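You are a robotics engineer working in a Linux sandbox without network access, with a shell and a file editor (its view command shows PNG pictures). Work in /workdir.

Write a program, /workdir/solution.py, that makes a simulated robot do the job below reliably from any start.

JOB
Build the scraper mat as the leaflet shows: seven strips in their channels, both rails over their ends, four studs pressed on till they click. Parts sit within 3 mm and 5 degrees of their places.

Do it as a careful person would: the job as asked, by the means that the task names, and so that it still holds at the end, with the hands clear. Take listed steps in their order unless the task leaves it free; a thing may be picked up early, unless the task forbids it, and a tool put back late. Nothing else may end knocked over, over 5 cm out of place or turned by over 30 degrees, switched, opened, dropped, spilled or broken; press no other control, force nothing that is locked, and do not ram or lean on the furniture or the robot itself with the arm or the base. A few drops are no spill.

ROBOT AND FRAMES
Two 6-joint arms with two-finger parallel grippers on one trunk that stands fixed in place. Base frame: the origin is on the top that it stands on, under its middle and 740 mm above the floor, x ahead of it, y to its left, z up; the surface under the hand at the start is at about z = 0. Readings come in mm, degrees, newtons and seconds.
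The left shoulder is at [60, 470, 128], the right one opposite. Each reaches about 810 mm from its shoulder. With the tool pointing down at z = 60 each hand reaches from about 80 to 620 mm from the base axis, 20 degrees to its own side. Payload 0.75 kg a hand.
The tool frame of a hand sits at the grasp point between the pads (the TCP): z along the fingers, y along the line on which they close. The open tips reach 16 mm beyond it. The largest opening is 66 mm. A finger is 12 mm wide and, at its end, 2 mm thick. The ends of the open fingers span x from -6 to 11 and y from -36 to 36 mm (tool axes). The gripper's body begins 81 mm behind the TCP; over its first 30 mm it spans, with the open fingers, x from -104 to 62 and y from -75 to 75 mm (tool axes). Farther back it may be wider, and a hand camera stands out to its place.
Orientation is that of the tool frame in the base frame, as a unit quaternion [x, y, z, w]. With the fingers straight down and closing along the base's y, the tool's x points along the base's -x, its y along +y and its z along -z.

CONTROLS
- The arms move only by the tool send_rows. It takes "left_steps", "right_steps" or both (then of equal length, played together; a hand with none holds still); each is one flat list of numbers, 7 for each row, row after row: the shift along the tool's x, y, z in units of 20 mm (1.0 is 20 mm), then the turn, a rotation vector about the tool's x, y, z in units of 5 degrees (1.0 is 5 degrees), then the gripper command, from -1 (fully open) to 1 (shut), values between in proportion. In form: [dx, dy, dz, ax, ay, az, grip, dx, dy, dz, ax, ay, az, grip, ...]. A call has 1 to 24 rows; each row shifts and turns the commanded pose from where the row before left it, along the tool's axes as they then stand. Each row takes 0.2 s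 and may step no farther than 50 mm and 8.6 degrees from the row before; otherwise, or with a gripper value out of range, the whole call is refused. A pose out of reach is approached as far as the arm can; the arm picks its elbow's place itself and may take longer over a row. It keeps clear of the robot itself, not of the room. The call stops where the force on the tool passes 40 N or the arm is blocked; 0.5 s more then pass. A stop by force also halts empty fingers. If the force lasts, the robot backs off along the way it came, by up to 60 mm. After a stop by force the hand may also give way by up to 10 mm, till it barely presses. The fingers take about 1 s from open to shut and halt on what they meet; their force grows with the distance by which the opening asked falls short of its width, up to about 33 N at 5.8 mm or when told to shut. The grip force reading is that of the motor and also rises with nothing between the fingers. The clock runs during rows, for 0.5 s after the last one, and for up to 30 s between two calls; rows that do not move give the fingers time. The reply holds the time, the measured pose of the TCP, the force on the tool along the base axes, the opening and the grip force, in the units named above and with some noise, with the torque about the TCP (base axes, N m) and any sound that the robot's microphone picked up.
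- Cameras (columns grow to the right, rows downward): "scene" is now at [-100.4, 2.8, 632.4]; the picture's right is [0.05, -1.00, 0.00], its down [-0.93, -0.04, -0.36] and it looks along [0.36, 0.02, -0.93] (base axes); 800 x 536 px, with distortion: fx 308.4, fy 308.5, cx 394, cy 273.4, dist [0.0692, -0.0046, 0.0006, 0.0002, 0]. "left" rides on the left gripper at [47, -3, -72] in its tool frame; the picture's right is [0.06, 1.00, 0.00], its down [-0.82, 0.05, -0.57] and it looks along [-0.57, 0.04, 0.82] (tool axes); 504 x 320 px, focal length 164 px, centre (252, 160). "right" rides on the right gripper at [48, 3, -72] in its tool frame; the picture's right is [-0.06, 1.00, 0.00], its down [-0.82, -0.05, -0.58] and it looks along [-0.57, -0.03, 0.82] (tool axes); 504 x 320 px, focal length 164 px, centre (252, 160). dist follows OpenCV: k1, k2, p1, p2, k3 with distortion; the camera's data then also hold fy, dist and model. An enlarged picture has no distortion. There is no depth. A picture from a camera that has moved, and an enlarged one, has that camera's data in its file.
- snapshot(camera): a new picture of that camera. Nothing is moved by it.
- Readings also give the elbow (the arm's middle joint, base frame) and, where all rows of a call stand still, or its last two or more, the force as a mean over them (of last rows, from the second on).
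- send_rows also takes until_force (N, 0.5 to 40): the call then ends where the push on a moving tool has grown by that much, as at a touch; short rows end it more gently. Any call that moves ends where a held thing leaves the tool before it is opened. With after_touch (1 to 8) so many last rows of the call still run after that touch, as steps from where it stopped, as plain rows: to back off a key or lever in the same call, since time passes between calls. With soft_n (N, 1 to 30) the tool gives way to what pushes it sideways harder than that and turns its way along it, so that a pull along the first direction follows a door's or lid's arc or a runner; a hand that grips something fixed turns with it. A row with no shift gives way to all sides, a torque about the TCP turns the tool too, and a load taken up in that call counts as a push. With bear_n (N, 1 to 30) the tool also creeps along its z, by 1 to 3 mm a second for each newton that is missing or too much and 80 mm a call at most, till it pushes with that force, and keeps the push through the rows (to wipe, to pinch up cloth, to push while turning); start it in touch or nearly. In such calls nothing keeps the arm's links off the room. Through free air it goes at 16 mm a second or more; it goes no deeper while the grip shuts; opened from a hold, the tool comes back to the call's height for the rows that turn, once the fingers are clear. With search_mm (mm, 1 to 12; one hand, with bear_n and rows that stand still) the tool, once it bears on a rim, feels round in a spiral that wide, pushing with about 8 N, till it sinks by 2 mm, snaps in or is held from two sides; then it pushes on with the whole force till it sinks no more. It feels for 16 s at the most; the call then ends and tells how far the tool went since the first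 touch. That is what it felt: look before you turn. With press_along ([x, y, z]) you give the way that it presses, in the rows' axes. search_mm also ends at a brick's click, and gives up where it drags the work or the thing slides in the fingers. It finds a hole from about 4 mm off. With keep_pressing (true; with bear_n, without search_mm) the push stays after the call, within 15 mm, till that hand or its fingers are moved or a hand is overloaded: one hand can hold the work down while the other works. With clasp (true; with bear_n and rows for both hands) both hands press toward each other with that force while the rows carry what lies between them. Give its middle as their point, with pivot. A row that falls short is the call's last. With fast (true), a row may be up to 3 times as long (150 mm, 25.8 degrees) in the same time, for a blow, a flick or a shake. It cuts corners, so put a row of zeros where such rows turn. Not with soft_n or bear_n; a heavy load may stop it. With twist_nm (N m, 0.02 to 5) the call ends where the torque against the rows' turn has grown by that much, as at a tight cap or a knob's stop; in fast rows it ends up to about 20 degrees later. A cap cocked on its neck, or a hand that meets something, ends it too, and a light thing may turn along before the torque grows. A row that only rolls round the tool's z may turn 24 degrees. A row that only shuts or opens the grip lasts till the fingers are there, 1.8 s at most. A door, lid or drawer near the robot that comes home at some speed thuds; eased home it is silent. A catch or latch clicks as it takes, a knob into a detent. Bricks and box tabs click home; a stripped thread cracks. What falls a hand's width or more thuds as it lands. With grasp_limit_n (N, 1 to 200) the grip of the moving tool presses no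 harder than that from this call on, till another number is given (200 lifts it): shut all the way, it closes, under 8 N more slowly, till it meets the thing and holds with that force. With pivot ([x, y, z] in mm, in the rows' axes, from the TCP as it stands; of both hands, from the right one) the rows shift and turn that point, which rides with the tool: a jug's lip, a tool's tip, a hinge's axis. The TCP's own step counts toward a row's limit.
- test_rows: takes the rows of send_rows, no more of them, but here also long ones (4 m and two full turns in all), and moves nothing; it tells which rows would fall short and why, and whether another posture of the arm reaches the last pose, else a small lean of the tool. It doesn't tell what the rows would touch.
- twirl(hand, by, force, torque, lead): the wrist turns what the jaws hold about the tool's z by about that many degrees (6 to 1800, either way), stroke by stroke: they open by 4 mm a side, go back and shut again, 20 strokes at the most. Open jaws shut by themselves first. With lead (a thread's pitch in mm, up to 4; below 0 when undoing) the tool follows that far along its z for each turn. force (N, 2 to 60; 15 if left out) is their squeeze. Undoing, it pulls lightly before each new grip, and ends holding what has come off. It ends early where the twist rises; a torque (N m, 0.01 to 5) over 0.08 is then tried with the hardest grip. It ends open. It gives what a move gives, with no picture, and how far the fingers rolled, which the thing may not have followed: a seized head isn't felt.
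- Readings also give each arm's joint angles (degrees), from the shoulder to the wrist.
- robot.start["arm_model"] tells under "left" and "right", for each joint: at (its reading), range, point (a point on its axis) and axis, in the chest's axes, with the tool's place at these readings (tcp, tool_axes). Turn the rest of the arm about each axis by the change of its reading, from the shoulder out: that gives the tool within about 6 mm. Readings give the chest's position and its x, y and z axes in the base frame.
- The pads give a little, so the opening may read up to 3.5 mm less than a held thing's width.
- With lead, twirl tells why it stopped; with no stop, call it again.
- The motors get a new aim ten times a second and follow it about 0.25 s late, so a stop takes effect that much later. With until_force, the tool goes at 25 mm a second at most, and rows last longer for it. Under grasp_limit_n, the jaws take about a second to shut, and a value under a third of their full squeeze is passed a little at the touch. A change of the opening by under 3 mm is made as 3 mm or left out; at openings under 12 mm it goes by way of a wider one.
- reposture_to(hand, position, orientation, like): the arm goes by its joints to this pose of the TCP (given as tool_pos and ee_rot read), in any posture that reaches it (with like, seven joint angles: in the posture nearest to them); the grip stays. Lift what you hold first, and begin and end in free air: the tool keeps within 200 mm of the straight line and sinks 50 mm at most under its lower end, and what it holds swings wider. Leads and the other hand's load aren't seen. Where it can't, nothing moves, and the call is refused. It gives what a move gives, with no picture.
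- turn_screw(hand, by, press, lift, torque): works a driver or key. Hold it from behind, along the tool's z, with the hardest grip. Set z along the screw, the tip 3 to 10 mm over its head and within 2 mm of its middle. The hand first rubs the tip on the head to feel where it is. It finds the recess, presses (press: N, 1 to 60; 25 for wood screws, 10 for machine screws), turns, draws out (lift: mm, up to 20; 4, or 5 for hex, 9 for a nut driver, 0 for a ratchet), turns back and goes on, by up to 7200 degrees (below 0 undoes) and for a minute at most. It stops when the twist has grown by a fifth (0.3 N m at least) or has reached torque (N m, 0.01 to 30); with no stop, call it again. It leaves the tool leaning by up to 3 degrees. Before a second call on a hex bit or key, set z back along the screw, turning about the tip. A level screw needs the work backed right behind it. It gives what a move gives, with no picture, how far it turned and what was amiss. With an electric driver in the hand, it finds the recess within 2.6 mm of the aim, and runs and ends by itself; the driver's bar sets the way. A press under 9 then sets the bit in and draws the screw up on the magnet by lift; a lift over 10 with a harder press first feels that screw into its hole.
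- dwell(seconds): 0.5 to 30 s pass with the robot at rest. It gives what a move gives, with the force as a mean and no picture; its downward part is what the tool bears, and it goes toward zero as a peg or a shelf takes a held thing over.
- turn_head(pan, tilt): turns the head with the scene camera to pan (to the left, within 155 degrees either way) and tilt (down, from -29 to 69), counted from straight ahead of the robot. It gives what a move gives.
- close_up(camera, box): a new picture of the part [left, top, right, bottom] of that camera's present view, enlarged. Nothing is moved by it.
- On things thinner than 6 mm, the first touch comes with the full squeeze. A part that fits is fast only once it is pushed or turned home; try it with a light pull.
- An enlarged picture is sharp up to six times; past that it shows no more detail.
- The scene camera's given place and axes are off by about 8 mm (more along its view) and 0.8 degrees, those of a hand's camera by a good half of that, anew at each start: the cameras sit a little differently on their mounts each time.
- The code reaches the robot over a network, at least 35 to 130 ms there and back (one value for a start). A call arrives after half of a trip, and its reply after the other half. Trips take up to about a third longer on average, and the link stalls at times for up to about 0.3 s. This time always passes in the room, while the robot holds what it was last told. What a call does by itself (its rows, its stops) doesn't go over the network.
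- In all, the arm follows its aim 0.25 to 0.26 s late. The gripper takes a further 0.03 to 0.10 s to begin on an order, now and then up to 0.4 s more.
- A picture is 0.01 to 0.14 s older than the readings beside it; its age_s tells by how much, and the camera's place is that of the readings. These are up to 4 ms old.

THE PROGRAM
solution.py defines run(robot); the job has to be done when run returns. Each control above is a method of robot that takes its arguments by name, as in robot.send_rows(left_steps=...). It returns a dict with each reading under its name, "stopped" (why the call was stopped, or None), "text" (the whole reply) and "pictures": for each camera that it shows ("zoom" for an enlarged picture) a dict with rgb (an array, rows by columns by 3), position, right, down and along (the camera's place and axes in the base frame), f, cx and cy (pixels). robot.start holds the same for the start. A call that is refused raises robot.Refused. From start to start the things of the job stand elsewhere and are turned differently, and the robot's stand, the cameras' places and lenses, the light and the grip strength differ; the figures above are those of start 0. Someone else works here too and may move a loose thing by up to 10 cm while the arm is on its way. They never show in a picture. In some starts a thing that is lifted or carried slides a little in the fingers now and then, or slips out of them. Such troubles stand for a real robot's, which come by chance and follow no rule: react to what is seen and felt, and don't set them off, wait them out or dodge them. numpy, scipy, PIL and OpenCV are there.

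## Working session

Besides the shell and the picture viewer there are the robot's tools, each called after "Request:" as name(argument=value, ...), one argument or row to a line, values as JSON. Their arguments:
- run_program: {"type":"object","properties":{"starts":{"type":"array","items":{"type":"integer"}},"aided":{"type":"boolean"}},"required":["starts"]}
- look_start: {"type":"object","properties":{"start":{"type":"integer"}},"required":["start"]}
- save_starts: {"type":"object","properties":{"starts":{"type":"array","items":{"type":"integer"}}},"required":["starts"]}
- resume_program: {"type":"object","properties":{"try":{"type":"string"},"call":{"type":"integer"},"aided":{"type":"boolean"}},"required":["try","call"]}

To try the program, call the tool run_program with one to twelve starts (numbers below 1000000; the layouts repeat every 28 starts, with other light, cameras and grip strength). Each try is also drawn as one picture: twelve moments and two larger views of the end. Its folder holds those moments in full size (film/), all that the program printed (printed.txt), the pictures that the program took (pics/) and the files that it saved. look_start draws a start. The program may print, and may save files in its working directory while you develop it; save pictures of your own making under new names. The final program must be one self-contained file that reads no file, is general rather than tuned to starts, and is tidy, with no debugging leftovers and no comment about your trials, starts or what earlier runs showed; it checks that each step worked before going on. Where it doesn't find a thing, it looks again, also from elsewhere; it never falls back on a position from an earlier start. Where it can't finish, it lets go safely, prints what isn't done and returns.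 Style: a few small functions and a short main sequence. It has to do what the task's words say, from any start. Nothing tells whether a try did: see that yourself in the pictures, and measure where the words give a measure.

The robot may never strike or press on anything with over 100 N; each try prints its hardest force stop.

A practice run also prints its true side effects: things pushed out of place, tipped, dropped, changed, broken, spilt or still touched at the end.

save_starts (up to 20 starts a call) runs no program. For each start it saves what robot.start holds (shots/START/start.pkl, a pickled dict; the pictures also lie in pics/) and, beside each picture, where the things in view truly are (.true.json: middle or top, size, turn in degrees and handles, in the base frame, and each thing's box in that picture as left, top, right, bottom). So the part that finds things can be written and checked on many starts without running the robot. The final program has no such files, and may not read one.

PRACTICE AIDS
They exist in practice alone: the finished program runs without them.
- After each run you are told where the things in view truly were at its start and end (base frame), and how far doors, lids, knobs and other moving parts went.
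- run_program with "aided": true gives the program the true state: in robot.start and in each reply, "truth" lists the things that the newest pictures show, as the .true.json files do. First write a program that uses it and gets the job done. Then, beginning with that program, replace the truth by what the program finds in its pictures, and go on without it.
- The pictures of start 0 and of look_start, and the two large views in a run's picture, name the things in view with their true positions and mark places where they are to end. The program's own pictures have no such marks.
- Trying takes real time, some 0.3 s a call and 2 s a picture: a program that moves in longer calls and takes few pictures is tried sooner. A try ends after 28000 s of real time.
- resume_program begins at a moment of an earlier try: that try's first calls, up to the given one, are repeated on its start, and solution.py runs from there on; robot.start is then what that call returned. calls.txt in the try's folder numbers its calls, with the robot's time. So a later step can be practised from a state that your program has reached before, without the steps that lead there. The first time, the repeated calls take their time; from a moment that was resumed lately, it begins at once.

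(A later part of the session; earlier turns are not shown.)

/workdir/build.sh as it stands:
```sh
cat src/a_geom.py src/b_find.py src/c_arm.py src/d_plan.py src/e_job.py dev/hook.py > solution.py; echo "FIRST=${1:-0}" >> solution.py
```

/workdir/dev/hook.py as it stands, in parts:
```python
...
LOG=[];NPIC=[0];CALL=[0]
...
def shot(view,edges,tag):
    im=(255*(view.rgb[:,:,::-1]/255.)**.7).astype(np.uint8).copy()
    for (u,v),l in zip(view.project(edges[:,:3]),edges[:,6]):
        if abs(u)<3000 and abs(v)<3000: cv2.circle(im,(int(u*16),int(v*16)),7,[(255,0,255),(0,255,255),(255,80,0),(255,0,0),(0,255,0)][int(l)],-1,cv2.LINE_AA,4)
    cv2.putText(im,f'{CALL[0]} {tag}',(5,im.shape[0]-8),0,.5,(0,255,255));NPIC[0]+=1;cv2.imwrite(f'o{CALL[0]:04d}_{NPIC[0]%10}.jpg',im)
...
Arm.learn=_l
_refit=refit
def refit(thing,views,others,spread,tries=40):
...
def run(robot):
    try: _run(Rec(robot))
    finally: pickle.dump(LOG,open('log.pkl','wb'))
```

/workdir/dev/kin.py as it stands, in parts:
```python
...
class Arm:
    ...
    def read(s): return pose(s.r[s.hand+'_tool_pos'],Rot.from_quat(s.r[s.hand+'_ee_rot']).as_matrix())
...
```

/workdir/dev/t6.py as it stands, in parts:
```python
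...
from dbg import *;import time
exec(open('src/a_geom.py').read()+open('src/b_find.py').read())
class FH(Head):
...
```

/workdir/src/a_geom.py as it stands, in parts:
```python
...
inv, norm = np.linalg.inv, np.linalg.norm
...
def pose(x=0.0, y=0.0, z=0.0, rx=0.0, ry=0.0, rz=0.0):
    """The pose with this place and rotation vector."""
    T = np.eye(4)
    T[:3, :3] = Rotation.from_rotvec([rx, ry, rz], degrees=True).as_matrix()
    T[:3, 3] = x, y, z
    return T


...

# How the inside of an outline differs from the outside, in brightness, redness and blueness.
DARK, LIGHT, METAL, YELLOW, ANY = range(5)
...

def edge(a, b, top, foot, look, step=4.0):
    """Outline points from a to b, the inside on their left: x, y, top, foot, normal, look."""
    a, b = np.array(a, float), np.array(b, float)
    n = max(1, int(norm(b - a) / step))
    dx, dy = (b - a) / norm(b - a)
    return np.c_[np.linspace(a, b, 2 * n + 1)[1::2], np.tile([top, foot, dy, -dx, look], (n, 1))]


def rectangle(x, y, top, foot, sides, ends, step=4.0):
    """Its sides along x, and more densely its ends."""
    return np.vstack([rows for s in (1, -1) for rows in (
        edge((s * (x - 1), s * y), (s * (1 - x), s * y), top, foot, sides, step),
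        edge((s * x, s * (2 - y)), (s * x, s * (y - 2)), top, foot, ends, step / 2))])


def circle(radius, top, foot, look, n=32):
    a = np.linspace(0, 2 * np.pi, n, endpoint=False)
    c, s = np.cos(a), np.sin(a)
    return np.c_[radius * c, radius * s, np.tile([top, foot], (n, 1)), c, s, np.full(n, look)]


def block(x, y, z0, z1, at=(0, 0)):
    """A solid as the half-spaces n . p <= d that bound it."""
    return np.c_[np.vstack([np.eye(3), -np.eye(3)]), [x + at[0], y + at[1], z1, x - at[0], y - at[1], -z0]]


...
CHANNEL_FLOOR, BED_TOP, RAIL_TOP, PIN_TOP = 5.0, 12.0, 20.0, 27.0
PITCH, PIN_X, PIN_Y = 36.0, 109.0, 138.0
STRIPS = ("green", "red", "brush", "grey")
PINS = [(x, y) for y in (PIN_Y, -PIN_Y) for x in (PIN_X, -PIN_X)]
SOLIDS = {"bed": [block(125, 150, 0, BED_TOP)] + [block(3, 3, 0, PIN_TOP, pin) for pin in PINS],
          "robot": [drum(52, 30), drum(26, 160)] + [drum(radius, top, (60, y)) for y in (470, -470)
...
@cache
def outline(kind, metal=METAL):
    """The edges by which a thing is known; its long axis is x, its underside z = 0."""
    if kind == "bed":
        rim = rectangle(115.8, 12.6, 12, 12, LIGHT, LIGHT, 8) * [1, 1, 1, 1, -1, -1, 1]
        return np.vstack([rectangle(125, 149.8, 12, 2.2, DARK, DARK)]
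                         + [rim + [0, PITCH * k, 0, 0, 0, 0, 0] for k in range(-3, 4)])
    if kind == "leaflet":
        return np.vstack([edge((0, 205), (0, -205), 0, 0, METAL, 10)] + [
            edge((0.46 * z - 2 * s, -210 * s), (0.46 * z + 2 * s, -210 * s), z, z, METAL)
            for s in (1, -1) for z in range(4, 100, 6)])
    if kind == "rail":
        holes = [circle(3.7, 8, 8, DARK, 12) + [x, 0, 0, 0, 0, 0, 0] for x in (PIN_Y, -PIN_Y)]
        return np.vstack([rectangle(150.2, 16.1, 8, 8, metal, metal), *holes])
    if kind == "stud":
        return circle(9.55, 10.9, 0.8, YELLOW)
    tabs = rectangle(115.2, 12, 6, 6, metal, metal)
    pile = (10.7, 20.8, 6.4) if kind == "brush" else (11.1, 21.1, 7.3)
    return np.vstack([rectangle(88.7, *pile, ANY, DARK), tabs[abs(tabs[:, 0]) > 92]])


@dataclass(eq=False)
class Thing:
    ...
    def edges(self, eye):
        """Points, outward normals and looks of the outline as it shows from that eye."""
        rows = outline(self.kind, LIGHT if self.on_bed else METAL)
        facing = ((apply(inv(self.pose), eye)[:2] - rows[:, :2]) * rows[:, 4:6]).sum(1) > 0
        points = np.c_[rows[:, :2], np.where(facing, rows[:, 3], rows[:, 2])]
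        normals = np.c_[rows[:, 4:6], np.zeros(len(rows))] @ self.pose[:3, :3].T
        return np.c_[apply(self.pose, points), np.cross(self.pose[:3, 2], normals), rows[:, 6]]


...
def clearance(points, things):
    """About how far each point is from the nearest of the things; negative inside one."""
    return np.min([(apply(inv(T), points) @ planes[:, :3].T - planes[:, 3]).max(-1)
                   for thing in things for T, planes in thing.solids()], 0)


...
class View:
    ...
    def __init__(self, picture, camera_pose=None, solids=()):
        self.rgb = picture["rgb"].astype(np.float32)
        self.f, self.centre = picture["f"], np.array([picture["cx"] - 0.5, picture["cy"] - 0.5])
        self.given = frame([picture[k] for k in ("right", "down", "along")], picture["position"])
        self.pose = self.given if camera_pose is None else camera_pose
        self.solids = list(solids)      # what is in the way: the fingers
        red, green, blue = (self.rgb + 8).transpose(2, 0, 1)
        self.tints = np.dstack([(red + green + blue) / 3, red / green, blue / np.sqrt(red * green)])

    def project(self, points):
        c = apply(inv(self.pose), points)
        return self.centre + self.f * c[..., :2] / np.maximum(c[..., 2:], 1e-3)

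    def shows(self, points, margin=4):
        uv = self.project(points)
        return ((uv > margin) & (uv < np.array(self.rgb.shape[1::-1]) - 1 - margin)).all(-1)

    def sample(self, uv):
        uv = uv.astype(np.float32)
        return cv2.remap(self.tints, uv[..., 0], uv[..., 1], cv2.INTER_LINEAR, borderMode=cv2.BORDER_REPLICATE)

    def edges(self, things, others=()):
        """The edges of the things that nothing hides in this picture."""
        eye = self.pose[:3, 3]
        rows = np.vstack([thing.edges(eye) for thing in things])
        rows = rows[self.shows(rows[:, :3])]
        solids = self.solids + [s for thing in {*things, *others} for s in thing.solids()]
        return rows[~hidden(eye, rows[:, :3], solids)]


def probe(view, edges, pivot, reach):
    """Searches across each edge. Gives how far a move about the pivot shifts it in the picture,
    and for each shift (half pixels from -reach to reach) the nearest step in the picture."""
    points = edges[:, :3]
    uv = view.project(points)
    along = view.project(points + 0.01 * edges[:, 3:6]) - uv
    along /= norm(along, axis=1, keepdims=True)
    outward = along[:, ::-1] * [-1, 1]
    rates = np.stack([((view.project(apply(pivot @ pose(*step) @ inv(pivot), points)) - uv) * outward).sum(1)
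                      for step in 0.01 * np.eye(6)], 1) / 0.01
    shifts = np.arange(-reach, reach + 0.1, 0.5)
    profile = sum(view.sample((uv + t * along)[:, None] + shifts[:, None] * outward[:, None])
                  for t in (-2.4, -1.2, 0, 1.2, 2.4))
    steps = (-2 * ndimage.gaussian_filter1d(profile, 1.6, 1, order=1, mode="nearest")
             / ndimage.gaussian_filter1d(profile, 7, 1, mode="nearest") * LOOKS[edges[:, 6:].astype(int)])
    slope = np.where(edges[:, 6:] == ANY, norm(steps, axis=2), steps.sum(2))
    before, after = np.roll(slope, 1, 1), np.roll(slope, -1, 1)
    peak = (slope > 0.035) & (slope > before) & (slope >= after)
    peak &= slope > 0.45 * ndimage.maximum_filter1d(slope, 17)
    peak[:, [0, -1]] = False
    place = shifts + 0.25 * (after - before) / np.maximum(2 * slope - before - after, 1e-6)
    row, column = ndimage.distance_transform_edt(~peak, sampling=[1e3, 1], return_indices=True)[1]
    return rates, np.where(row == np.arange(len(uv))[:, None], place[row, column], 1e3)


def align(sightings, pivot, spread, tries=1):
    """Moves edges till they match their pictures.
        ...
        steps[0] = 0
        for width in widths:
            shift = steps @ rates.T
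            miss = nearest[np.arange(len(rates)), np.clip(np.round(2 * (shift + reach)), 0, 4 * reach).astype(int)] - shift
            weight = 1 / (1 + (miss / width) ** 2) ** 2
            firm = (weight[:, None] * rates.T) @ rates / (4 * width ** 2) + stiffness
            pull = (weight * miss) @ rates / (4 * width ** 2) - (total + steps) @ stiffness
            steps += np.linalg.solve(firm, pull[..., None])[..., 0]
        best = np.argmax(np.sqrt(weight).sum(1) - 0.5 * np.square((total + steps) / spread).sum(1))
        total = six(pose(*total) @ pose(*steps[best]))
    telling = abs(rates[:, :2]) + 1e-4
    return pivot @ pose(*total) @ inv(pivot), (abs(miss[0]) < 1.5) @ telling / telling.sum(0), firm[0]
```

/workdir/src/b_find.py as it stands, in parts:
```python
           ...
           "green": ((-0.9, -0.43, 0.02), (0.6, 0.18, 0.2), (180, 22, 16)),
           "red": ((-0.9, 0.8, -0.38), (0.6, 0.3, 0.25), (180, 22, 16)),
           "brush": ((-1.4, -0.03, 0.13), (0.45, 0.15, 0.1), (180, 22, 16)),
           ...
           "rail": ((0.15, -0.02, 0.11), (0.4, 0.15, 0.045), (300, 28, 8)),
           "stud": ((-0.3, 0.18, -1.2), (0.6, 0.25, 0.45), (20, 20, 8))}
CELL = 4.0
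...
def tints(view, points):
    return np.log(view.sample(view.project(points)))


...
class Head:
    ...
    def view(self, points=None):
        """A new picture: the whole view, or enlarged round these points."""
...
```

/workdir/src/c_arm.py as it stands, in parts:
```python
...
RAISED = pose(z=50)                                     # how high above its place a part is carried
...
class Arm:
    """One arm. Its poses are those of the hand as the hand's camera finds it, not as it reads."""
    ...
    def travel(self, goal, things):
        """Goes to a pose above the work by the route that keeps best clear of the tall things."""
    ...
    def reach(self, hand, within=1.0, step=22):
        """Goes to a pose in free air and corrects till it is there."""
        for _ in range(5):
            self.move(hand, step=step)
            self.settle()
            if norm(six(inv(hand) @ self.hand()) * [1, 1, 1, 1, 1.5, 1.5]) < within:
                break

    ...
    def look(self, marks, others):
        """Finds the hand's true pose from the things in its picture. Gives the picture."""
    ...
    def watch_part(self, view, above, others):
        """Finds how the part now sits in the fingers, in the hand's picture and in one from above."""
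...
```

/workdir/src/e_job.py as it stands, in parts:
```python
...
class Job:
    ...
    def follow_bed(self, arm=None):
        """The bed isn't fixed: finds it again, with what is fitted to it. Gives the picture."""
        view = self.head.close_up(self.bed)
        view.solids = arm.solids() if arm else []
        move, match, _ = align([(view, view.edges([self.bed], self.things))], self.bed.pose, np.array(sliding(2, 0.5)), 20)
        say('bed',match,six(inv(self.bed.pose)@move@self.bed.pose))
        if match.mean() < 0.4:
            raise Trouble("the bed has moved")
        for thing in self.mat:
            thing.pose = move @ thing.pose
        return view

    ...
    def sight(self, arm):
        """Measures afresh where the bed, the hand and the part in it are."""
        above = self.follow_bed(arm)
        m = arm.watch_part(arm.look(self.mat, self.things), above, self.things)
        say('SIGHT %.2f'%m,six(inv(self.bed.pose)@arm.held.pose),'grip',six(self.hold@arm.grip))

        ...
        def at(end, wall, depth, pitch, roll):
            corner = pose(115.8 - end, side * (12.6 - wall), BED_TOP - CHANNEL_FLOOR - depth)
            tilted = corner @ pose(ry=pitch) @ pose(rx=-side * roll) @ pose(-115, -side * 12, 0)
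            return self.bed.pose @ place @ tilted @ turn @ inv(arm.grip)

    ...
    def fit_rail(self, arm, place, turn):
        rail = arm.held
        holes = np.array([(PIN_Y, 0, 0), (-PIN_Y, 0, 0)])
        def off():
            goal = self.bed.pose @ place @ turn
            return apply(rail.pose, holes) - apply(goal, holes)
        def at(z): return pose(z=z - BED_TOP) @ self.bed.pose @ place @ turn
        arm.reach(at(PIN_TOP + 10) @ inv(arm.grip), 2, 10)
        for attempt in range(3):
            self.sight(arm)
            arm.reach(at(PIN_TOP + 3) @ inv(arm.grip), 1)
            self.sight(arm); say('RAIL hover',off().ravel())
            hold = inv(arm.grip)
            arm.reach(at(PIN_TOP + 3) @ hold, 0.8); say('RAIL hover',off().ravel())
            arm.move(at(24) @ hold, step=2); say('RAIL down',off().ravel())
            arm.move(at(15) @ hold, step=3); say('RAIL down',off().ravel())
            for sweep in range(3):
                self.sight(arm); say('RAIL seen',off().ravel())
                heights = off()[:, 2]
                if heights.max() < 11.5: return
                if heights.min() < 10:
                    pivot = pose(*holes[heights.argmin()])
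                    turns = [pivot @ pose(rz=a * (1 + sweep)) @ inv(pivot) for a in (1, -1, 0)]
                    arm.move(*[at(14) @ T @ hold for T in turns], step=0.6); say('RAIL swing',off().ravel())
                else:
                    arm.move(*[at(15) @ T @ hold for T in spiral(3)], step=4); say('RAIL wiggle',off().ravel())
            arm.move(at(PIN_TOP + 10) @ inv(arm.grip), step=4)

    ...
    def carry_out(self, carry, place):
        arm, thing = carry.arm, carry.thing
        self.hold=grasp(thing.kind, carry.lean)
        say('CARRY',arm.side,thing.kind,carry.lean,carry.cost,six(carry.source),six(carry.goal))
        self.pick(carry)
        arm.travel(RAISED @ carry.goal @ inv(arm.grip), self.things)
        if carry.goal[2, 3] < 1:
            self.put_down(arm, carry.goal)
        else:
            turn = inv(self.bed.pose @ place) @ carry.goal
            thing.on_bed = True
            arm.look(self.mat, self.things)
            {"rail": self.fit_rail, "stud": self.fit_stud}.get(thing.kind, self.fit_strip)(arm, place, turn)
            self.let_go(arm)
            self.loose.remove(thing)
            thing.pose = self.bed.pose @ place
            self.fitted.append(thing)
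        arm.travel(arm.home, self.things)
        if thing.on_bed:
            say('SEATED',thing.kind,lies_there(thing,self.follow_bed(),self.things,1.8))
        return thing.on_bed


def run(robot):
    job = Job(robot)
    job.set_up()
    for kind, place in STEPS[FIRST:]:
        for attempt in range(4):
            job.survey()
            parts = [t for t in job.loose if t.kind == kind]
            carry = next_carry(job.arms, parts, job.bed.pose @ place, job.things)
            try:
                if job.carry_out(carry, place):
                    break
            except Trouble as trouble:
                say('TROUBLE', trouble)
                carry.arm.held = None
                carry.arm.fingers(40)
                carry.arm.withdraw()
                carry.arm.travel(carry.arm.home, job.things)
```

View /tmp/m.png

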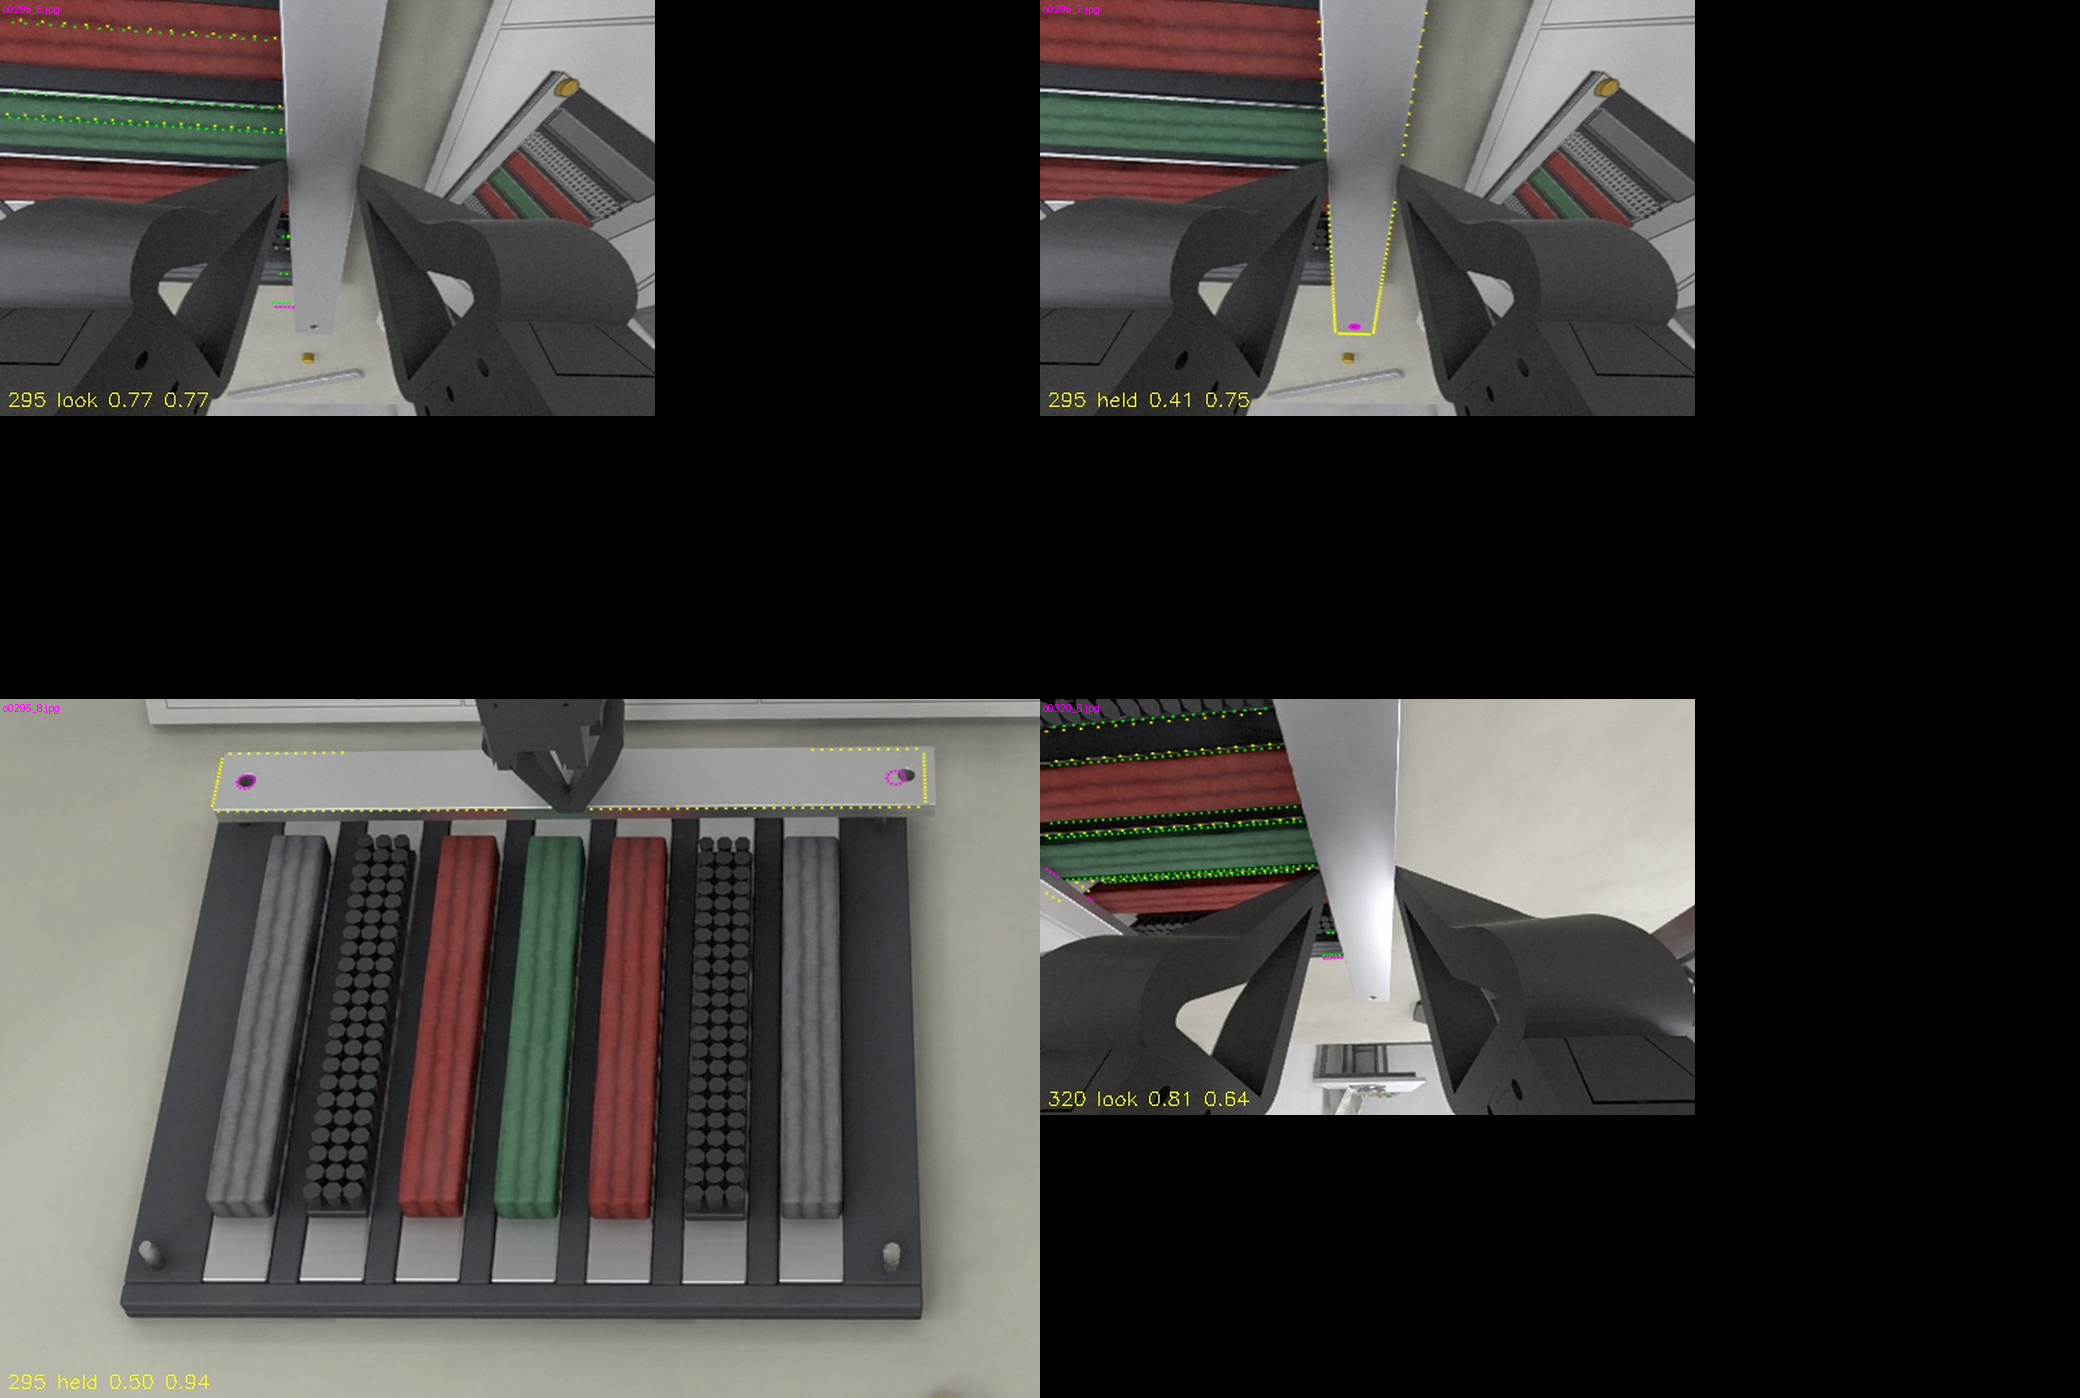

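```bash
cd /workdir && python - <<'E'
a=open('src/a_geom.py').read()
old=a[a.index('# How the inside of an outline'):a.index('def edge(')]
a=a.replace(old,'''# Brightness, redness and blueness from the logarithms of red, green and blue.
TINTS = np.array([[1 / 3, 1 / 3, 1 / 3], [1, -1, 0], [-0.5, -0.5, 1]])
# How the inside of an outline differs from the outside in these.
DARK, LIGHT, METAL, SHINY, YELLOW, RED, GREEN = range(7)
LOOKS = np.array([[-1, 0, 0], [2.3, 0, 0], [0, 0, 3], [1.5, 0, 3], [0, 0, -0.5], [0, 0.4, 0], [0, -0.8, 0]]) @ TINTS


''')
old=a[a.index('@cache\ndef outline'):a.index('@dataclass(eq=False)')]
a=a.replace(old,'''@cache
def outline(kind, on_bed=False):
    """The edges by which a thing is known; its long axis is x, its underside z = 0."""
    metal = SHINY if on_bed else METAL
    if kind == "bed":
        rim = rectangle(115.8, 12.6, 12, 12, LIGHT, LIGHT, 8) * [1, 1, 1, 1, -1, -1, 1]
        return np.vstack([rectangle(125, 149.8, 12, 2.2, DARK, DARK)]
                         + [rim + [0, PITCH * k, 0, 0, 0, 0, 0] for k in range(-3, 4)])
    if kind == "leaflet":
        return np.vstack([edge((0, 205), (0, -205), 0, 0, METAL, 10)] + [
            edge((0.46 * z - 2 * s, -210 * s), (0.46 * z + 2 * s, -210 * s), z, z, METAL)
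            for s in (1, -1) for z in range(4, 100, 6)])
    if kind == "rail":
        holes = [circle(3.7, 8, 8, DARK, 12) + [x, 0, 0, 0, 0, 0, 0] for x in (PIN_Y, -PIN_Y)]
        return np.vstack([rectangle(150.2, 16.1, 8, 8, metal, metal), *holes])
    if kind == "stud":
        return circle(9.55, 10.9, 0.8, YELLOW)
    tabs = rectangle(115.2, 12, 6, 6, metal, metal, 3)
    pile = rectangle(88.7, *((10.7, 20.8, 6.4) if kind == "brush" else (11.1, 21.1, 7.3)),
                     {"red": RED, "green": GREEN}.get(kind, DARK), DARK)
    if on_bed and kind in ("brush", "grey"):
        pile = pile[pile[:, 4] != 0]      # their sides hardly show against the bed
    return np.vstack([pile, tabs[abs(tabs[:, 0]) > 92]])


''')
a=a.replace("rows = outline(self.kind, LIGHT if self.on_bed else METAL)","rows = outline(self.kind, self.on_bed)")
a=a.replace('[block(125, 150, 0, BED_TOP)]','[block(125, 150, 0, 10.5)]')
a=a.replace('''        red, green, blue = (self.rgb + 8).transpose(2, 0, 1)
        self.tints = np.dstack([(red + green + blue) / 3, red / green, blue / np.sqrt(red * green)])
''','')
a=a.replace("return cv2.remap(self.tints, uv[..., 0], uv[..., 1], cv2.INTER_LINEAR, borderMode=cv2.BORDER_REPLICATE)","return 8 + cv2.remap(self.rgb, uv[..., 0], uv[..., 1], cv2.INTER_LINEAR, borderMode=cv2.BORDER_REPLICATE)")
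a=a.replace('''        rows = np.vstack([thing.edges(eye) for thing in things])
        rows = rows[self.shows(rows[:, :3])]
''','''        rows = np.vstack([thing.edges(eye) for thing in things])
        rows = rows[self.shows(rows[:, :3])]
        strips = [thing for thing in others if thing.on_bed and thing.kind in STRIPS]
        if strips:      # the rim of a filled channel no longer shows
            rows = rows[(rows[:, 6] != LIGHT) | (clearance(rows[:, :3], strips) > 3)]
''')
a=a.replace('''    steps = (-2 * ndimage.gaussian_filter1d(profile, 1.6, 1, order=1, mode="nearest")
             / ndimage.gaussian_filter1d(profile, 7, 1, mode="nearest") * LOOKS[edges[:, 6:].astype(int)])
    slope = np.where(edges[:, 6:] == ANY, norm(steps, axis=2), steps.sum(2))
''','''    slope = (-2 * ndimage.gaussian_filter1d(profile, 1.6, 1, order=1, mode="nearest")
             / ndimage.gaussian_filter1d(profile, 7, 1, mode="nearest") * LOOKS[edges[:, 6:].astype(int)]).sum(2)
''')
a=a.replace("np.argmax(np.sqrt(weight).sum(1) - 0.5 * np.square","np.argmax(np.sqrt(weight).sum(1) - 2 * np.square")
open('src/a_geom.py','w').write(a)
b=open('src/b_find.py').read()
b=b.replace("return np.log(view.sample(view.project(points)))","return np.log(view.sample(view.project(points))) @ TINTS.T")
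b=b.replace('"red": ((-0.9, 0.8','"red": ((-1.0, 0.8').replace('"stud": ((-0.3, 0.18','"stud": ((-0.5, 0.18')
open('src/b_find.py','w').write(b)
h=open('dev/hook.py').read()
h=h.replace("[(255,0,255),(0,255,255),(255,80,0),(255,0,0),(0,255,0)]","[(255,0,255),(0,255,255),(255,80,0),(255,80,0),(255,0,0),(0,255,0),(0,0,255)]")
h=h.replace("_refit=refit",'''EV=[]
def th(ts): return [(t.kind,t.pose.copy(),t.on_bed) for t in ts]
def state(s): return dict(side=s.side,q=s.joints,gap=s.gap,mount=s.mount,error=s.error.copy(),doubt=s.doubt.copy(),grip=s.grip,held=s.held and th([s.held])[0],call=CALL[0])
_look=Arm.look
def _lk(s,marks,others):
    EV.append(dict(state(s),what='look',marks=th(marks),others=th([t for t in others if t not in marks and t is not s.held])));return _look(s,marks,others)
Arm.look=_lk
_watch=Arm.watch_part
def _w(s,view,above,others):
    EV.append(dict(state(s),what='watch',above=above.pose,others=th([t for t in others if t is not s.held])));return _watch(s,view,above,others)
Arm.watch_part=_w
_refit=refit''')
h=h.replace("finally: pickle.dump(LOG,open('log.pkl','wb'))","finally: pickle.dump(LOG,open('log.pkl','wb'));pickle.dump(EV,open('ev.pkl','wb'))")
open('dev/hook.py','w').write(h)
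e=open('src/e_job.py').read()
e=e.replace('''        arm.travel(RAISED @ carry.goal @ inv(arm.grip), self.things)
''','''        inward = 0.4 * (self.bed.pose[:2, 3] - carry.goal[:2, 3]) * (thing.kind == "rail")
        arm.travel(pose(*inward) @ RAISED @ carry.goal @ inv(arm.grip), self.things)
''')
e=e.replace('''            arm.look(self.mat, self.things)
            {"rail"''','''            self.sight(arm) if thing.kind == "rail" else arm.look(self.mat, self.things)
            {"rail"''')
e=e.replace("arm.reach(at(PIN_TOP + 10) @ inv(arm.grip), 2, 10)","arm.reach(at(PIN_TOP + 12) @ inv(arm.grip), 2, 10)")
e=e.replace("align([(view, view.edges([self.bed], self.things))]","align([(view, view.edges(self.mat, self.things))]")
open('src/e_job.py','w').write(e)
E
python dev/t6.py 2>&1 | sed 's/array//g;s/np.float64//g' | cut -c1-250
```

```text
0 16 bed [ 3.97  6.74 -0.34] max [1.47 0.94 0.62] leaf [([486.46,  49.84,  -0.16])] 5.9s 31 [('bed', ([287.,  44.]), (0.42)), ('grey', ([ 257., -211.]), (0.68)), ('grey', ([ 257., -212.]), (0.78))]
1 16 bed [-6.38  3.07  0.41] max [1.36 1.28 0.32] leaf [([513.75,  43.22,   2.46])] 5.8s 32 [('bed', ([345.,  -7.]), (0.41)), ('leaflet', ([352., 855.]), (0.0))]
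10 16 bed [ 6.44 -2.9  -0.41] max [0.98 1.12 0.5 ] leaf [([536.49, 100.33,  -0.49])] 5.5s 31 [('bed', ([336., 104.]), (0.58)), ('grey', ([308., 363.]), (0.78))]
11 16 bed [ 1.89  2.03 -0.4 ] max [0.93 0.77 0.48] leaf [([536.68,  99.72,   0.03])] 6.0s 31 [('bed', ([330.,  98.]), (0.39))]
2 16 bed [-9.38  1.62  0.61] max [1.28 0.46 0.54] leaf [([502.88, 123.55,  -0.76])] 5.5s 31 [('bed', ([352.,  93.]), (0.58))]
3 15 bed [ 1.25  4.11 -0.85] max [ 82.03 506.41   6.88] leaf [([536.33,  49.8 ,  -0.15])] 5.1s 32 [('grey', ([ 334., -199.]), (0.77)), ('grey', ([ 335., -198.]), (0.42)), ('grey', ([ 743., -276.]), (0.3))]
4 16 bed [-3.16 -2.3  -0.74] max [1.02 0.95 0.48] leaf [([516.61, 206.23,   4.85])] 5.0s 31 [('bed', ([344., 106.]), (0.58)), ('leaflet', ([517., 215.]), (0.75)), ('grey', ([333., 361.]), (0.65)), ('grey', ([333., 362.]), (0.78))]
5 16 bed [ 3.14 -7.9   0.28] max [0.83 0.83 0.47] leaf [([512.81, 104.41,  -1.13])] 4.8s 31 [('bed', ([338., 105.]), (0.52))]
6 16 bed [ 5.03  3.03 -0.02] max [1.24 1.26 0.48] leaf [([508.82,  71.68,   1.33])] 5.0s 31 [('bed', ([337.,  96.]), (0.58))]
7 16 bed [ 1.91 -2.67  0.39] max [1.02 1.26 0.61] leaf [([530.55,  85.13,   1.  ])] 5.2s 31 [('bed', ([348., 102.]), (0.49))]
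8 15 bed [-10.51  -4.79   0.42] max [ 24.57 560.25  15.87] leaf [([518.94, 218.36,  -3.57])] 5.0s 36 [('bed', ([347.,  99.]), (0.25)), ('leaflet', ([531., 219.]), (0.74)), ('grey', ([367., 372.]), (0.74)), ('grey', ([367., 371.]), (0.42)), ('grey', (
9 16 bed [14.96  9.66  0.3 ] max [1.22 1.14 0.52] leaf [([499.99,  53.18,  -1.46])] 4.8s 31 []
12 16 bed [ 4.84 -0.69  0.41] max [1.19 0.88 0.54] leaf [([525.73, 115.01,  -1.08])] 5.1s 31 [('bed', ([338.,  97.]), (0.58)), ('grey', ([ 316., -166.]), (0.68))]
14 16 bed [-5.18 -7.79 -0.74] max [1.16 0.68 0.58] leaf [([533.09, 105.48,  -0.45])] 5.0s 32 [('bed', ([350., 113.]), (0.58)), ('rail', ([304., 584.]), (0.0))]
16 16 bed [ 6.52  0.11 -0.12] max [1.11 0.68 0.43] leaf [([525.02,  78.86,   0.84])] 5.2s 31 [('bed', ([338., 100.]), (0.58))]
23 16 bed [ 3.74 -3.18  0.04] max [1.05 1.03 0.47] leaf [([510.07, 159.25,   2.08])] 5.3s 31 [('bed', ([338., 102.]), (0.55)), ('grey', ([337., 358.]), (0.65)), ('grey', ([337., 358.]), (0.66))]
```

```bash
cd /workdir && python - <<'E'
a=open('src/a_geom.py').read()
a=a.replace("DARK, LIGHT, METAL, SHINY, YELLOW, RED, GREEN = range(7)","DARK, LIGHT, METAL, SHINY, YELLOW, RED, GREEN, SLATE = range(8)")
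a=a.replace("LOOKS = np.array([[-1, 0, 0], [2.3, 0, 0], [0, 0, 3], [1.5, 0, 3], [0, 0, -0.5], [0, 0.4, 0], [0, -0.8, 0]]) @ TINTS","LOOKS = np.array([[-1, 0, 0], [2.3, 0, 0], [0, 0, 3], [1.5, 0, 3], [0, 0, -0.5], [0, 0.4, 0], [0, -0.8, 0],\n                  [-0.6, 0, 3]]) @ TINTS")
a=a.replace('.get(kind, DARK), DARK)','.get(kind, SLATE), DARK)')
a=a.replace('''    if on_bed and kind in ("brush", "grey"):
        pile = pile[pile[:, 4] != 0]      # their sides hardly show against the bed
''','''    if on_bed:
        pile = pile[pile[:, 6] != SLATE]      # dark sides hardly show against the bed
''')
open('src/a_geom.py','w').write(a)
E
sed -i 's/(0,255,0),(0,0,255)\]/(0,255,0),(0,0,255),(0,160,255)]/' dev/hook.py
python dev/t6.py 2>&1 | sed 's/array//g;s/np.float64//g' | cut -c1-250 | sed "s/('bed', ([^)]*), ([^)]*))//"; sh build.sh 0
```

```text
0 16 bed [ 3.97  6.74 -0.34] max [1.47 1.   0.62] leaf [([486.46,  49.84,  -0.16])] 5.2s 31 []
1 16 bed [-6.38  3.07  0.41] max [1.36 1.28 0.32] leaf [([513.75,  43.22,   2.46])] 5.0s 32 [, ('leaflet', ([352., 855.]), (0.0))]
10 16 bed [ 6.44 -2.9  -0.41] max [0.97 0.95 0.43] leaf [([536.49, 100.33,  -0.49])] 4.9s 31 []
11 16 bed [ 1.89  2.03 -0.4 ] max [0.95 0.7  0.47] leaf [([536.68,  99.72,   0.03])] 5.0s 31 []
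2 16 bed [-9.38  1.62  0.61] max [1.28 0.46 0.54] leaf [([502.88, 123.55,  -0.76])] 4.9s 31 []
3 16 bed [ 1.25  4.11 -0.85] max [1.04 0.81 0.49] leaf [([536.33,  49.8 ,  -0.15])] 4.9s 31 []
4 16 bed [-3.16 -2.3  -0.74] max [1.03 0.95 0.48] leaf [([516.61, 206.23,   4.85])] 4.9s 31 [, ('leaflet', ([517., 215.]), (0.75))]
5 16 bed [ 3.14 -7.9   0.28] max [0.87 0.83 0.48] leaf [([512.81, 104.41,  -1.13])] 4.8s 31 []
6 16 bed [ 5.03  3.03 -0.02] max [1.25 1.26 0.49] leaf [([508.82,  71.68,   1.33])] 4.9s 31 []
7 16 bed [ 1.91 -2.67  0.39] max [1.02 1.05 0.61] leaf [([530.55,  85.13,   1.  ])] 5.0s 31 []
8 16 bed [-10.51  -4.79   0.42] max [0.97 0.67 0.4 ] leaf [([518.94, 218.36,  -3.57])] 5.2s 31 [, ('leaflet', ([531., 219.]), (0.74))]
9 16 bed [14.96  9.66  0.3 ] max [1.22 1.11 0.47] leaf [([499.99,  53.18,  -1.46])] 5.2s 31 []
12 16 bed [ 4.84 -0.69  0.41] max [1.19 0.77 0.54] leaf [([525.73, 115.01,  -1.08])] 5.5s 31 []
14 16 bed [-5.18 -7.79 -0.74] max [1.15 0.65 0.58] leaf [([533.09, 105.48,  -0.45])] 5.2s 32 [, ('rail', ([304., 584.]), (0.0))]
16 16 bed [ 6.52  0.11 -0.12] max [1.11 0.68 0.43] leaf [([525.02,  78.86,   0.84])] 5.4s 31 []
23 16 bed [ 3.74 -3.18  0.04] max [1.05 0.92 0.47] leaf [([510.07, 159.25,   2.08])] 5.5s 31 []
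```

```bash
cd /workdir
python - <<'E'
e=open('/workdir/src/e_job.py').read()
e=e.replace("            parts = [t for t in job.loose if t.kind == kind]\n","            parts = [t for t in job.loose if t.kind == kind]\n            if not parts: return print('no',kind)\n")
open('/workdir/src/e_job.py','w').write(e)
E
sh build.sh 0
```

```text
(no output)
```

Request:
run_program(
  starts=[18,22,1],
)

```text
start 18: the program ran to its end; ended at 855 s after 650 calls; force stops 2, the hardest at 44 N; side effects: none; picture: runs/014_start18/film.png
truly, at the start (base frame, mm): grey felt strip middle [374.0, -151.0, 11.0], turned -84.0 degrees; black brush strip middle [384.0, 297.0, 11.0], turned -92.0 degrees; red felt strip middle [315.0, 408.0, 11.0], turned -90.0 degrees; green felt strip middle [180.0, -212.0, 11.0], turned -90.0 degrees; red felt strip middle [356.0, -92.0, 11.0], turned -91.0 degrees; black brush strip middle [368.0, 482.0, 11.0], turned -103.0 degrees; grey felt strip middle [321.0, 353.0, 11.0], turned -95.0 degrees; locking rail middle [290.0, 566.0, 4.0], turned -3.0 degrees; locking rail middle [406.0, -393.0, 4.0], turned -149.0 degrees; yellow press stud middle [175.0, -54.0, 6.0], turned 3.0 degrees; yellow press stud middle [440.0, -249.0, 6.0], turned 119.0 degrees; yellow press stud middle [116.0, -40.0, 6.0], turned -138.0 degrees; yellow press stud middle [83.0, -307.0, 6.0], turned -50.0 degrees; rubber mat bed middle [345.0, 100.0, 14.0], turned -90.0 degrees; leaflet middle [616.0, 86.0, 133.0], turned -89.0 degrees
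truly, at the end (base frame, mm): grey felt strip middle [346.0, -6.0, 16.0], turned -90.0 degrees; black brush strip middle [345.0, 31.0, 16.0], turned -89.0 degrees; red felt strip middle [345.0, 138.0, 16.0], turned -90.0 degrees; green felt strip middle [180.0, -212.0, 11.0], turned -90.0 degrees; red felt strip middle [345.0, 67.0, 16.0], turned 90.0 degrees; black brush strip middle [345.0, 175.0, 16.0], turned -90.0 degrees; grey felt strip middle [344.0, 210.0, 16.0], turned -90.0 degrees; locking rail middle [452.0, 104.0, 16.0], turned -90.0 degrees; locking rail middle [236.0, 102.0, 16.0], turned -90.0 degrees; yellow press stud middle [451.0, 242.0, 38.0], turned 13.0 degrees; yellow press stud middle [454.0, -35.0, 28.0], turned 148.0 degrees; yellow press stud middle [452.0, 241.0, 26.0], turned -131.0 degrees; yellow press stud middle [241.0, -31.0, 30.0], turned -50.0 degrees

start 22: the program crashed; ended at 417 s after 336 calls; force stops 0; side effects: none; picture: runs/014_start22/film.png
truly, at the start (base frame, mm): grey felt strip middle [350.0, -197.0, 11.0], turned -88.0 degrees; black brush strip middle [304.0, 231.0, 11.0], turned -92.0 degrees; red felt strip middle [416.0, 381.0, 11.0], turned -94.0 degrees; green felt strip middle [337.0, -297.0, 11.0], turned -119.0 degrees; red felt strip middle [283.0, -135.0, 11.0], turned -90.0 degrees; black brush strip middle [416.0, 452.0, 11.0], turned -99.0 degrees; grey felt strip middle [458.0, 321.0, 11.0], turned 89.0 degrees; locking rail middle [439.0, 609.0, 4.0], turned -177.0 degrees; locking rail middle [365.0, -440.0, 4.0], turned -10.0 degrees; yellow press stud middle [146.0, 82.0, 6.0], turned -53.0 degrees; yellow press stud middle [142.0, -34.0, 6.0], turned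 -178.0 degrees; yellow press stud middle [594.0, -215.0, 6.0], turned 69.0 degrees; yellow press stud middle [98.0, -94.0, 6.0], turned -124.0 degrees; rubber mat bed middle [345.0, 50.0, 14.0], turned -90.0 degrees; leaflet middle [616.0, 52.0, 133.0], turned -88.0 degrees
truly, at the end (base frame, mm): grey felt strip middle [368.0, -51.0, 16.0], turned -89.0 degrees; black brush strip middle [367.0, -14.0, 16.0], turned -89.0 degrees; red felt strip middle [364.0, 94.0, 16.0], turned -89.0 degrees; green felt strip middle [366.0, 58.0, 16.0], turned 92.0 degrees; red felt strip middle [366.0, 22.0, 16.0], turned 91.0 degrees; black brush strip middle [363.0, 130.0, 16.0], turned -89.0 degrees; grey felt strip middle [362.0, 166.0, 16.0], turned 92.0 degrees; locking rail middle [473.0, 60.0, 16.0], turned 91.0 degrees; locking rail middle [257.0, 55.0, 16.0], turned 91.0 degrees; yellow press stud middle [146.0, 82.0, 6.0], turned -53.0 degrees; yellow press stud middle [142.0, -34.0, 6.0], turned -178.0 degrees; yellow press stud middle [594.0, -215.0, 6.0], turned 69.0 degrees; yellow press stud middle [98.0, -94.0, 6.0], turned -124.0 degrees
Traceback (most recent call last):
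  File "solution.py", line 1031, in run
    try: _run(Rec(robot))
         ~~~~^^^^^^^^^^^^
  File "solution.py", line 958, in run
    job.survey()
    ~~~~~~~~~~^^
  File "solution.py", line 812, in survey
    self.follow_bed()
    ~~~~~~~~~~~~~~~^^
  File "solution.py", line 806, in follow_bed
    raise Trouble("the bed has moved")
<run_path>.Trouble: the bed has moved

start 1: the program ran to its end; ended at 523 s after 445 calls; force stops 1, the hardest at 40 N; side effects: none; picture: runs/014_start1/film.png
truly, at the start (base frame, mm): grey felt strip middle [396.0, -258.0, 11.0], turned -86.0 degrees; black brush strip middle [324.0, 231.0, 11.0], turned -83.0 degrees; red felt strip middle [368.0, 558.0, 11.0], turned 111.0 degrees; green felt strip middle [293.0, -355.0, 11.0], turned -92.0 degrees; red felt strip middle [273.0, -192.0, 11.0], turned -88.0 degrees; black brush strip middle [340.0, 372.0, 11.0], turned -93.0 degrees; grey felt strip middle [361.0, 300.0, 11.0], turned -96.0 degrees; locking rail middle [352.0, 436.0, 4.0], turned -176.0 degrees; locking rail middle [320.0, -474.0, 4.0], turned -16.0 degrees; yellow press stud middle [123.0, -142.0, 6.0], turned -44.0 degrees; yellow press stud middle [588.0, -341.0, 6.0], turned 33.0 degrees; yellow press stud middle [448.0, -195.0, 6.0], turned 63.0 degrees; yellow press stud middle [209.0, -264.0, 6.0], turned 37.0 degrees; rubber mat bed middle [345.0, 0.0, 14.0], turned -90.0 degrees; leaflet middle [606.0, 48.0, 133.0], turned -87.0 degrees
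truly, at the end (base frame, mm): grey felt strip middle [345.0, -108.0, 16.0], turned -90.0 degrees; black brush strip middle [345.0, -72.0, 16.0], turned 90.0 degrees; red felt strip middle [345.0, 36.0, 16.0], turned 90.0 degrees; green felt strip middle [293.0, -355.0, 11.0], turned -92.0 degrees; red felt strip middle [345.0, -37.0, 16.0], turned -90.0 degrees; black brush strip middle [345.0, 71.0, 16.0], turned -90.0 degrees; grey felt strip middle [344.0, 108.0, 16.0], turned -90.0 degrees; locking rail middle [235.0, -1.0, 24.0], turned 91.0 degrees; locking rail middle [453.0, 0.0, 16.0], turned -90.0 degrees; yellow press stud middle [452.0, 133.0, 30.0], turned -6.0 degrees; yellow press stud middle [241.0, 99.0, 39.0], turned 126.0 degrees; yellow press stud middle [203.0, 123.0, 10.0], turned -68.0 degrees; yellow press stud middle [233.0, 126.0, 41.0], turned 38.0 degrees
no stud
```

```bash
cd /workdir; for s in 18 1; do echo == $s; grep -E "CARRY|TROUBLE|TEXT|STOP" runs/014_start$s/log.txt | cut -c1-170 | head -14; done; sed -n '/CARRY/,/TROUBLE/p' runs/014_start18/log.txt | head -20 | cut -c1-170
```

```text
== 18
[24] CARRY right green -12 1.8614344146563262 [ 180.1 -210.2   -0.    -0.     0.    -0.6] [110. 100.   0.   0.   0. 120.]
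[28] TROUBLE it is no longer there
[34] CARRY right green -12 1.8459492101388126 [ 180.3 -210.2   -0.    -0.     0.    -0.6] [110. 100.   0.   0.   0. 120.]
[38] TROUBLE it is no longer there
[44] CARRY right green -12 1.8459834313631212 [ 180.  -210.2    0.    -0.     0.    -0.6] [110. 100.   0.   0.   0. 120.]
[48] TROUBLE it is no longer there
[54] CARRY right green -12 1.8441250899118762 [ 180.  -210.2    0.    -0.     0.    -0.6] [110. 100.   0.   0.   0. 120.]
[59] TROUBLE it is no longer there
[65] CARRY left red 0 0.25383897109627307 [317.3 410.2   0.   -0.   -0.    0.2] [345.5 137.8   5.    0.    0.   -0.2]
[93] CARRY right red -12 1.7037632389449073 [357.  -90.4  -0.   -0.    0.   -0.8] [110. 100.   0.   0.   0. 120.]
[98] TROUBLE it is no longer there
[104] CARRY right red -12 1.7066921652396465 [356.8 -90.2   0.   -0.    0.   -0.8] [110. 100.   0.   0.   0. 120.]
[109] TROUBLE it is no longer there
[115] CARRY right red -12 1.707458677811805 [356.8 -90.2   0.   -0.    0.   -0.8] [110. 100.   0.   0.   0. 120.]
== 1
[24] CARRY right green -12 1.2758820110137894 [ 296.9 -360.2   -0.    -0.     0.    -2.7] [351.1  -5.6   5.    0.    0.   -0.4]
[28] TROUBLE it is no longer there
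[34] CARRY right green -12 1.3703918790576286 [ 296.8 -360.5   -0.    -0.     0.    -2.7] [351.1  -5.6   5.    0.    0.   -0.4]
[38] TROUBLE it is no longer there
[44] CARRY right green -12 1.3758325974967813 [ 296.7 -360.5   -0.    -0.     0.    -2.7] [351.2  -5.6   5.    0.    0.   -0.4]
[48] TROUBLE it is no longer there
[54] CARRY right green -12 1.3787270324672356 [ 296.7 -360.5   -0.    -0.     0.    -2.7] [351.1  -5.6   5.    0.    0.   -0.4]
[58] TROUBLE it is no longer there
[64] CARRY left red 0 0.4606703264335978 [379.  553.5   0.    0.   -0.   20.3] [351.4  30.4   5.    0.    0.   -0.4]
[93] CARRY right red 0 0.8989803630275526 [ 278.6 -197.3   -0.    -0.     0.     1.7] [350.9 -41.3   5.    0.    0.   -0.4]
[125] CARRY left brush 0 0.2967547537319745 [349.7 366.9   0.    0.   -0.   -3.1] [351.7  66.6   5.    0.   -0.   -0.4]
[152] CARRY left brush 0 0.23820110984442586 [333.2 225.8   0.    0.   -0.    6.8] [130.  20.   0.  -0.  -0. -90.]
[172] CARRY right brush 0 0.3368636853136569 [129.6  18.1  -0.   -0.   -0.   90.1] [350.9 -77.4   5.    0.   -0.   -0.4]
[202] CARRY left grey 0 0.304868974500911 [370.7 294.    0.    0.   -0.   -6.1] [351.9 101.8   5.    0.   -0.   -0.4]
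[24] CARRY right green -12 1.8614344146563262 [ 180.1 -210.2   -0.    -0.     0.    -0.6] [110. 100.   0.   0.   0. 120.]
[25]   r 17 at [ 181.6 -211.5   72.8] off [ 1.5 -1.3  0.8] [ 0.2 -0.1 -0. ] dq [-0.35 -0.34  0.2  -0.05 -0.09 -0.28] F [-0.7 -4.2  2.5] gap 33.0 0.1 t 20.2
[26]   learn r 200 match 0.97 0.95 270 shift [2.7 0.8 0.2] [-0.51 -0.35 -1.29] 
[26]   learn r 1 match 0.97 0.96 282 shift [ 0. -0.  0.] [ 0.   -0.01 -0.01] 
[26]   refit green match 0.97 moved [ 0.18  0.02  0.   -0.   -0.   -0.03] at [ 180.2 -210.2   -0.    -0.     0.    -0.6]
[27]   r 2 at [ 179.6 -211.3   30.6] off [-0.6 -1.1  0.6] [ 0.1  0.2 -0.3] dq [-0.08 -0.31  0.19  0.24  0.07  0.02] F [0.6 1.  5.2] gap 33.0 0.2 t 21.6
[28]   learn r 200 match 0.80 0.93 192 shift [-0.1 -0.  -0. ] [ 0.08 -0.01 -0.07] 
[28]   learn r 1 match 0.81 0.93 194 shift [-0.  -0.  -0.1] [ 0.04 -0.02 -0.02] 
[28]   refit green match 0.45 moved [ 0.02  0.    0.   -0.    0.    0.  ] at [ 180.3 -210.2   -0.    -0.     0.    -0.6]
[28] TROUBLE it is no longer there
[34] CARRY right green -12 1.8459492101388126 [ 180.3 -210.2   -0.    -0.     0.    -0.6] [110. 100.   0.   0.   0. 120.]
[35]   r 17 at [ 180.6 -209.4   74.8] off [0.4 0.8 2.8] [ 0.2  0.1 -0.4] dq [-0.14 -0.21 -0.42  0.25  0.47  0.08] F [-0.2 -4.1  3. ] gap 33.0 0.0 t 37.3
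[36]   learn r 200 match 0.98 0.96 276 shift [-0.1  0.1  0.2] [-0.06  0.03 -0.02] 
[36]   learn r 1 match 0.98 0.96 276 shift [-0.   0.   0.1] [-0.02  0.01 -0.01] 
[36]   refit green match 0.97 moved [-0.12 -0.    0.    0.   -0.    0.02] at [ 180.1 -210.2   -0.    -0.     0.    -0.6]
[37]   r 3 at [ 179.9 -210.2   29.9] off [-0.2  0.  -0.1] [-0.3  0.2  0.1] dq [-0.06  0.17 -0.21  0.26  0.29 -0.34] F [1.3 2.  5.1] gap 33.0 0.1 t 38.8
[38]   learn r 200 match 0.78 0.93 187 shift [ 0.1  0.1 -0.1] [ 0.03 -0.01 -0.02] 
[38]   learn r 1 match 0.78 0.93 187 shift [ 0. -0. -0.] [ 0.02 -0.01 -0.  ] 
[38]   refit green match 0.45 moved [-0.13 -0.01  0.   -0.    0.   -0.03] at [ 180.  -210.2    0.    -0.     0.    -0.6]
[38] TROUBLE it is no longer there
```

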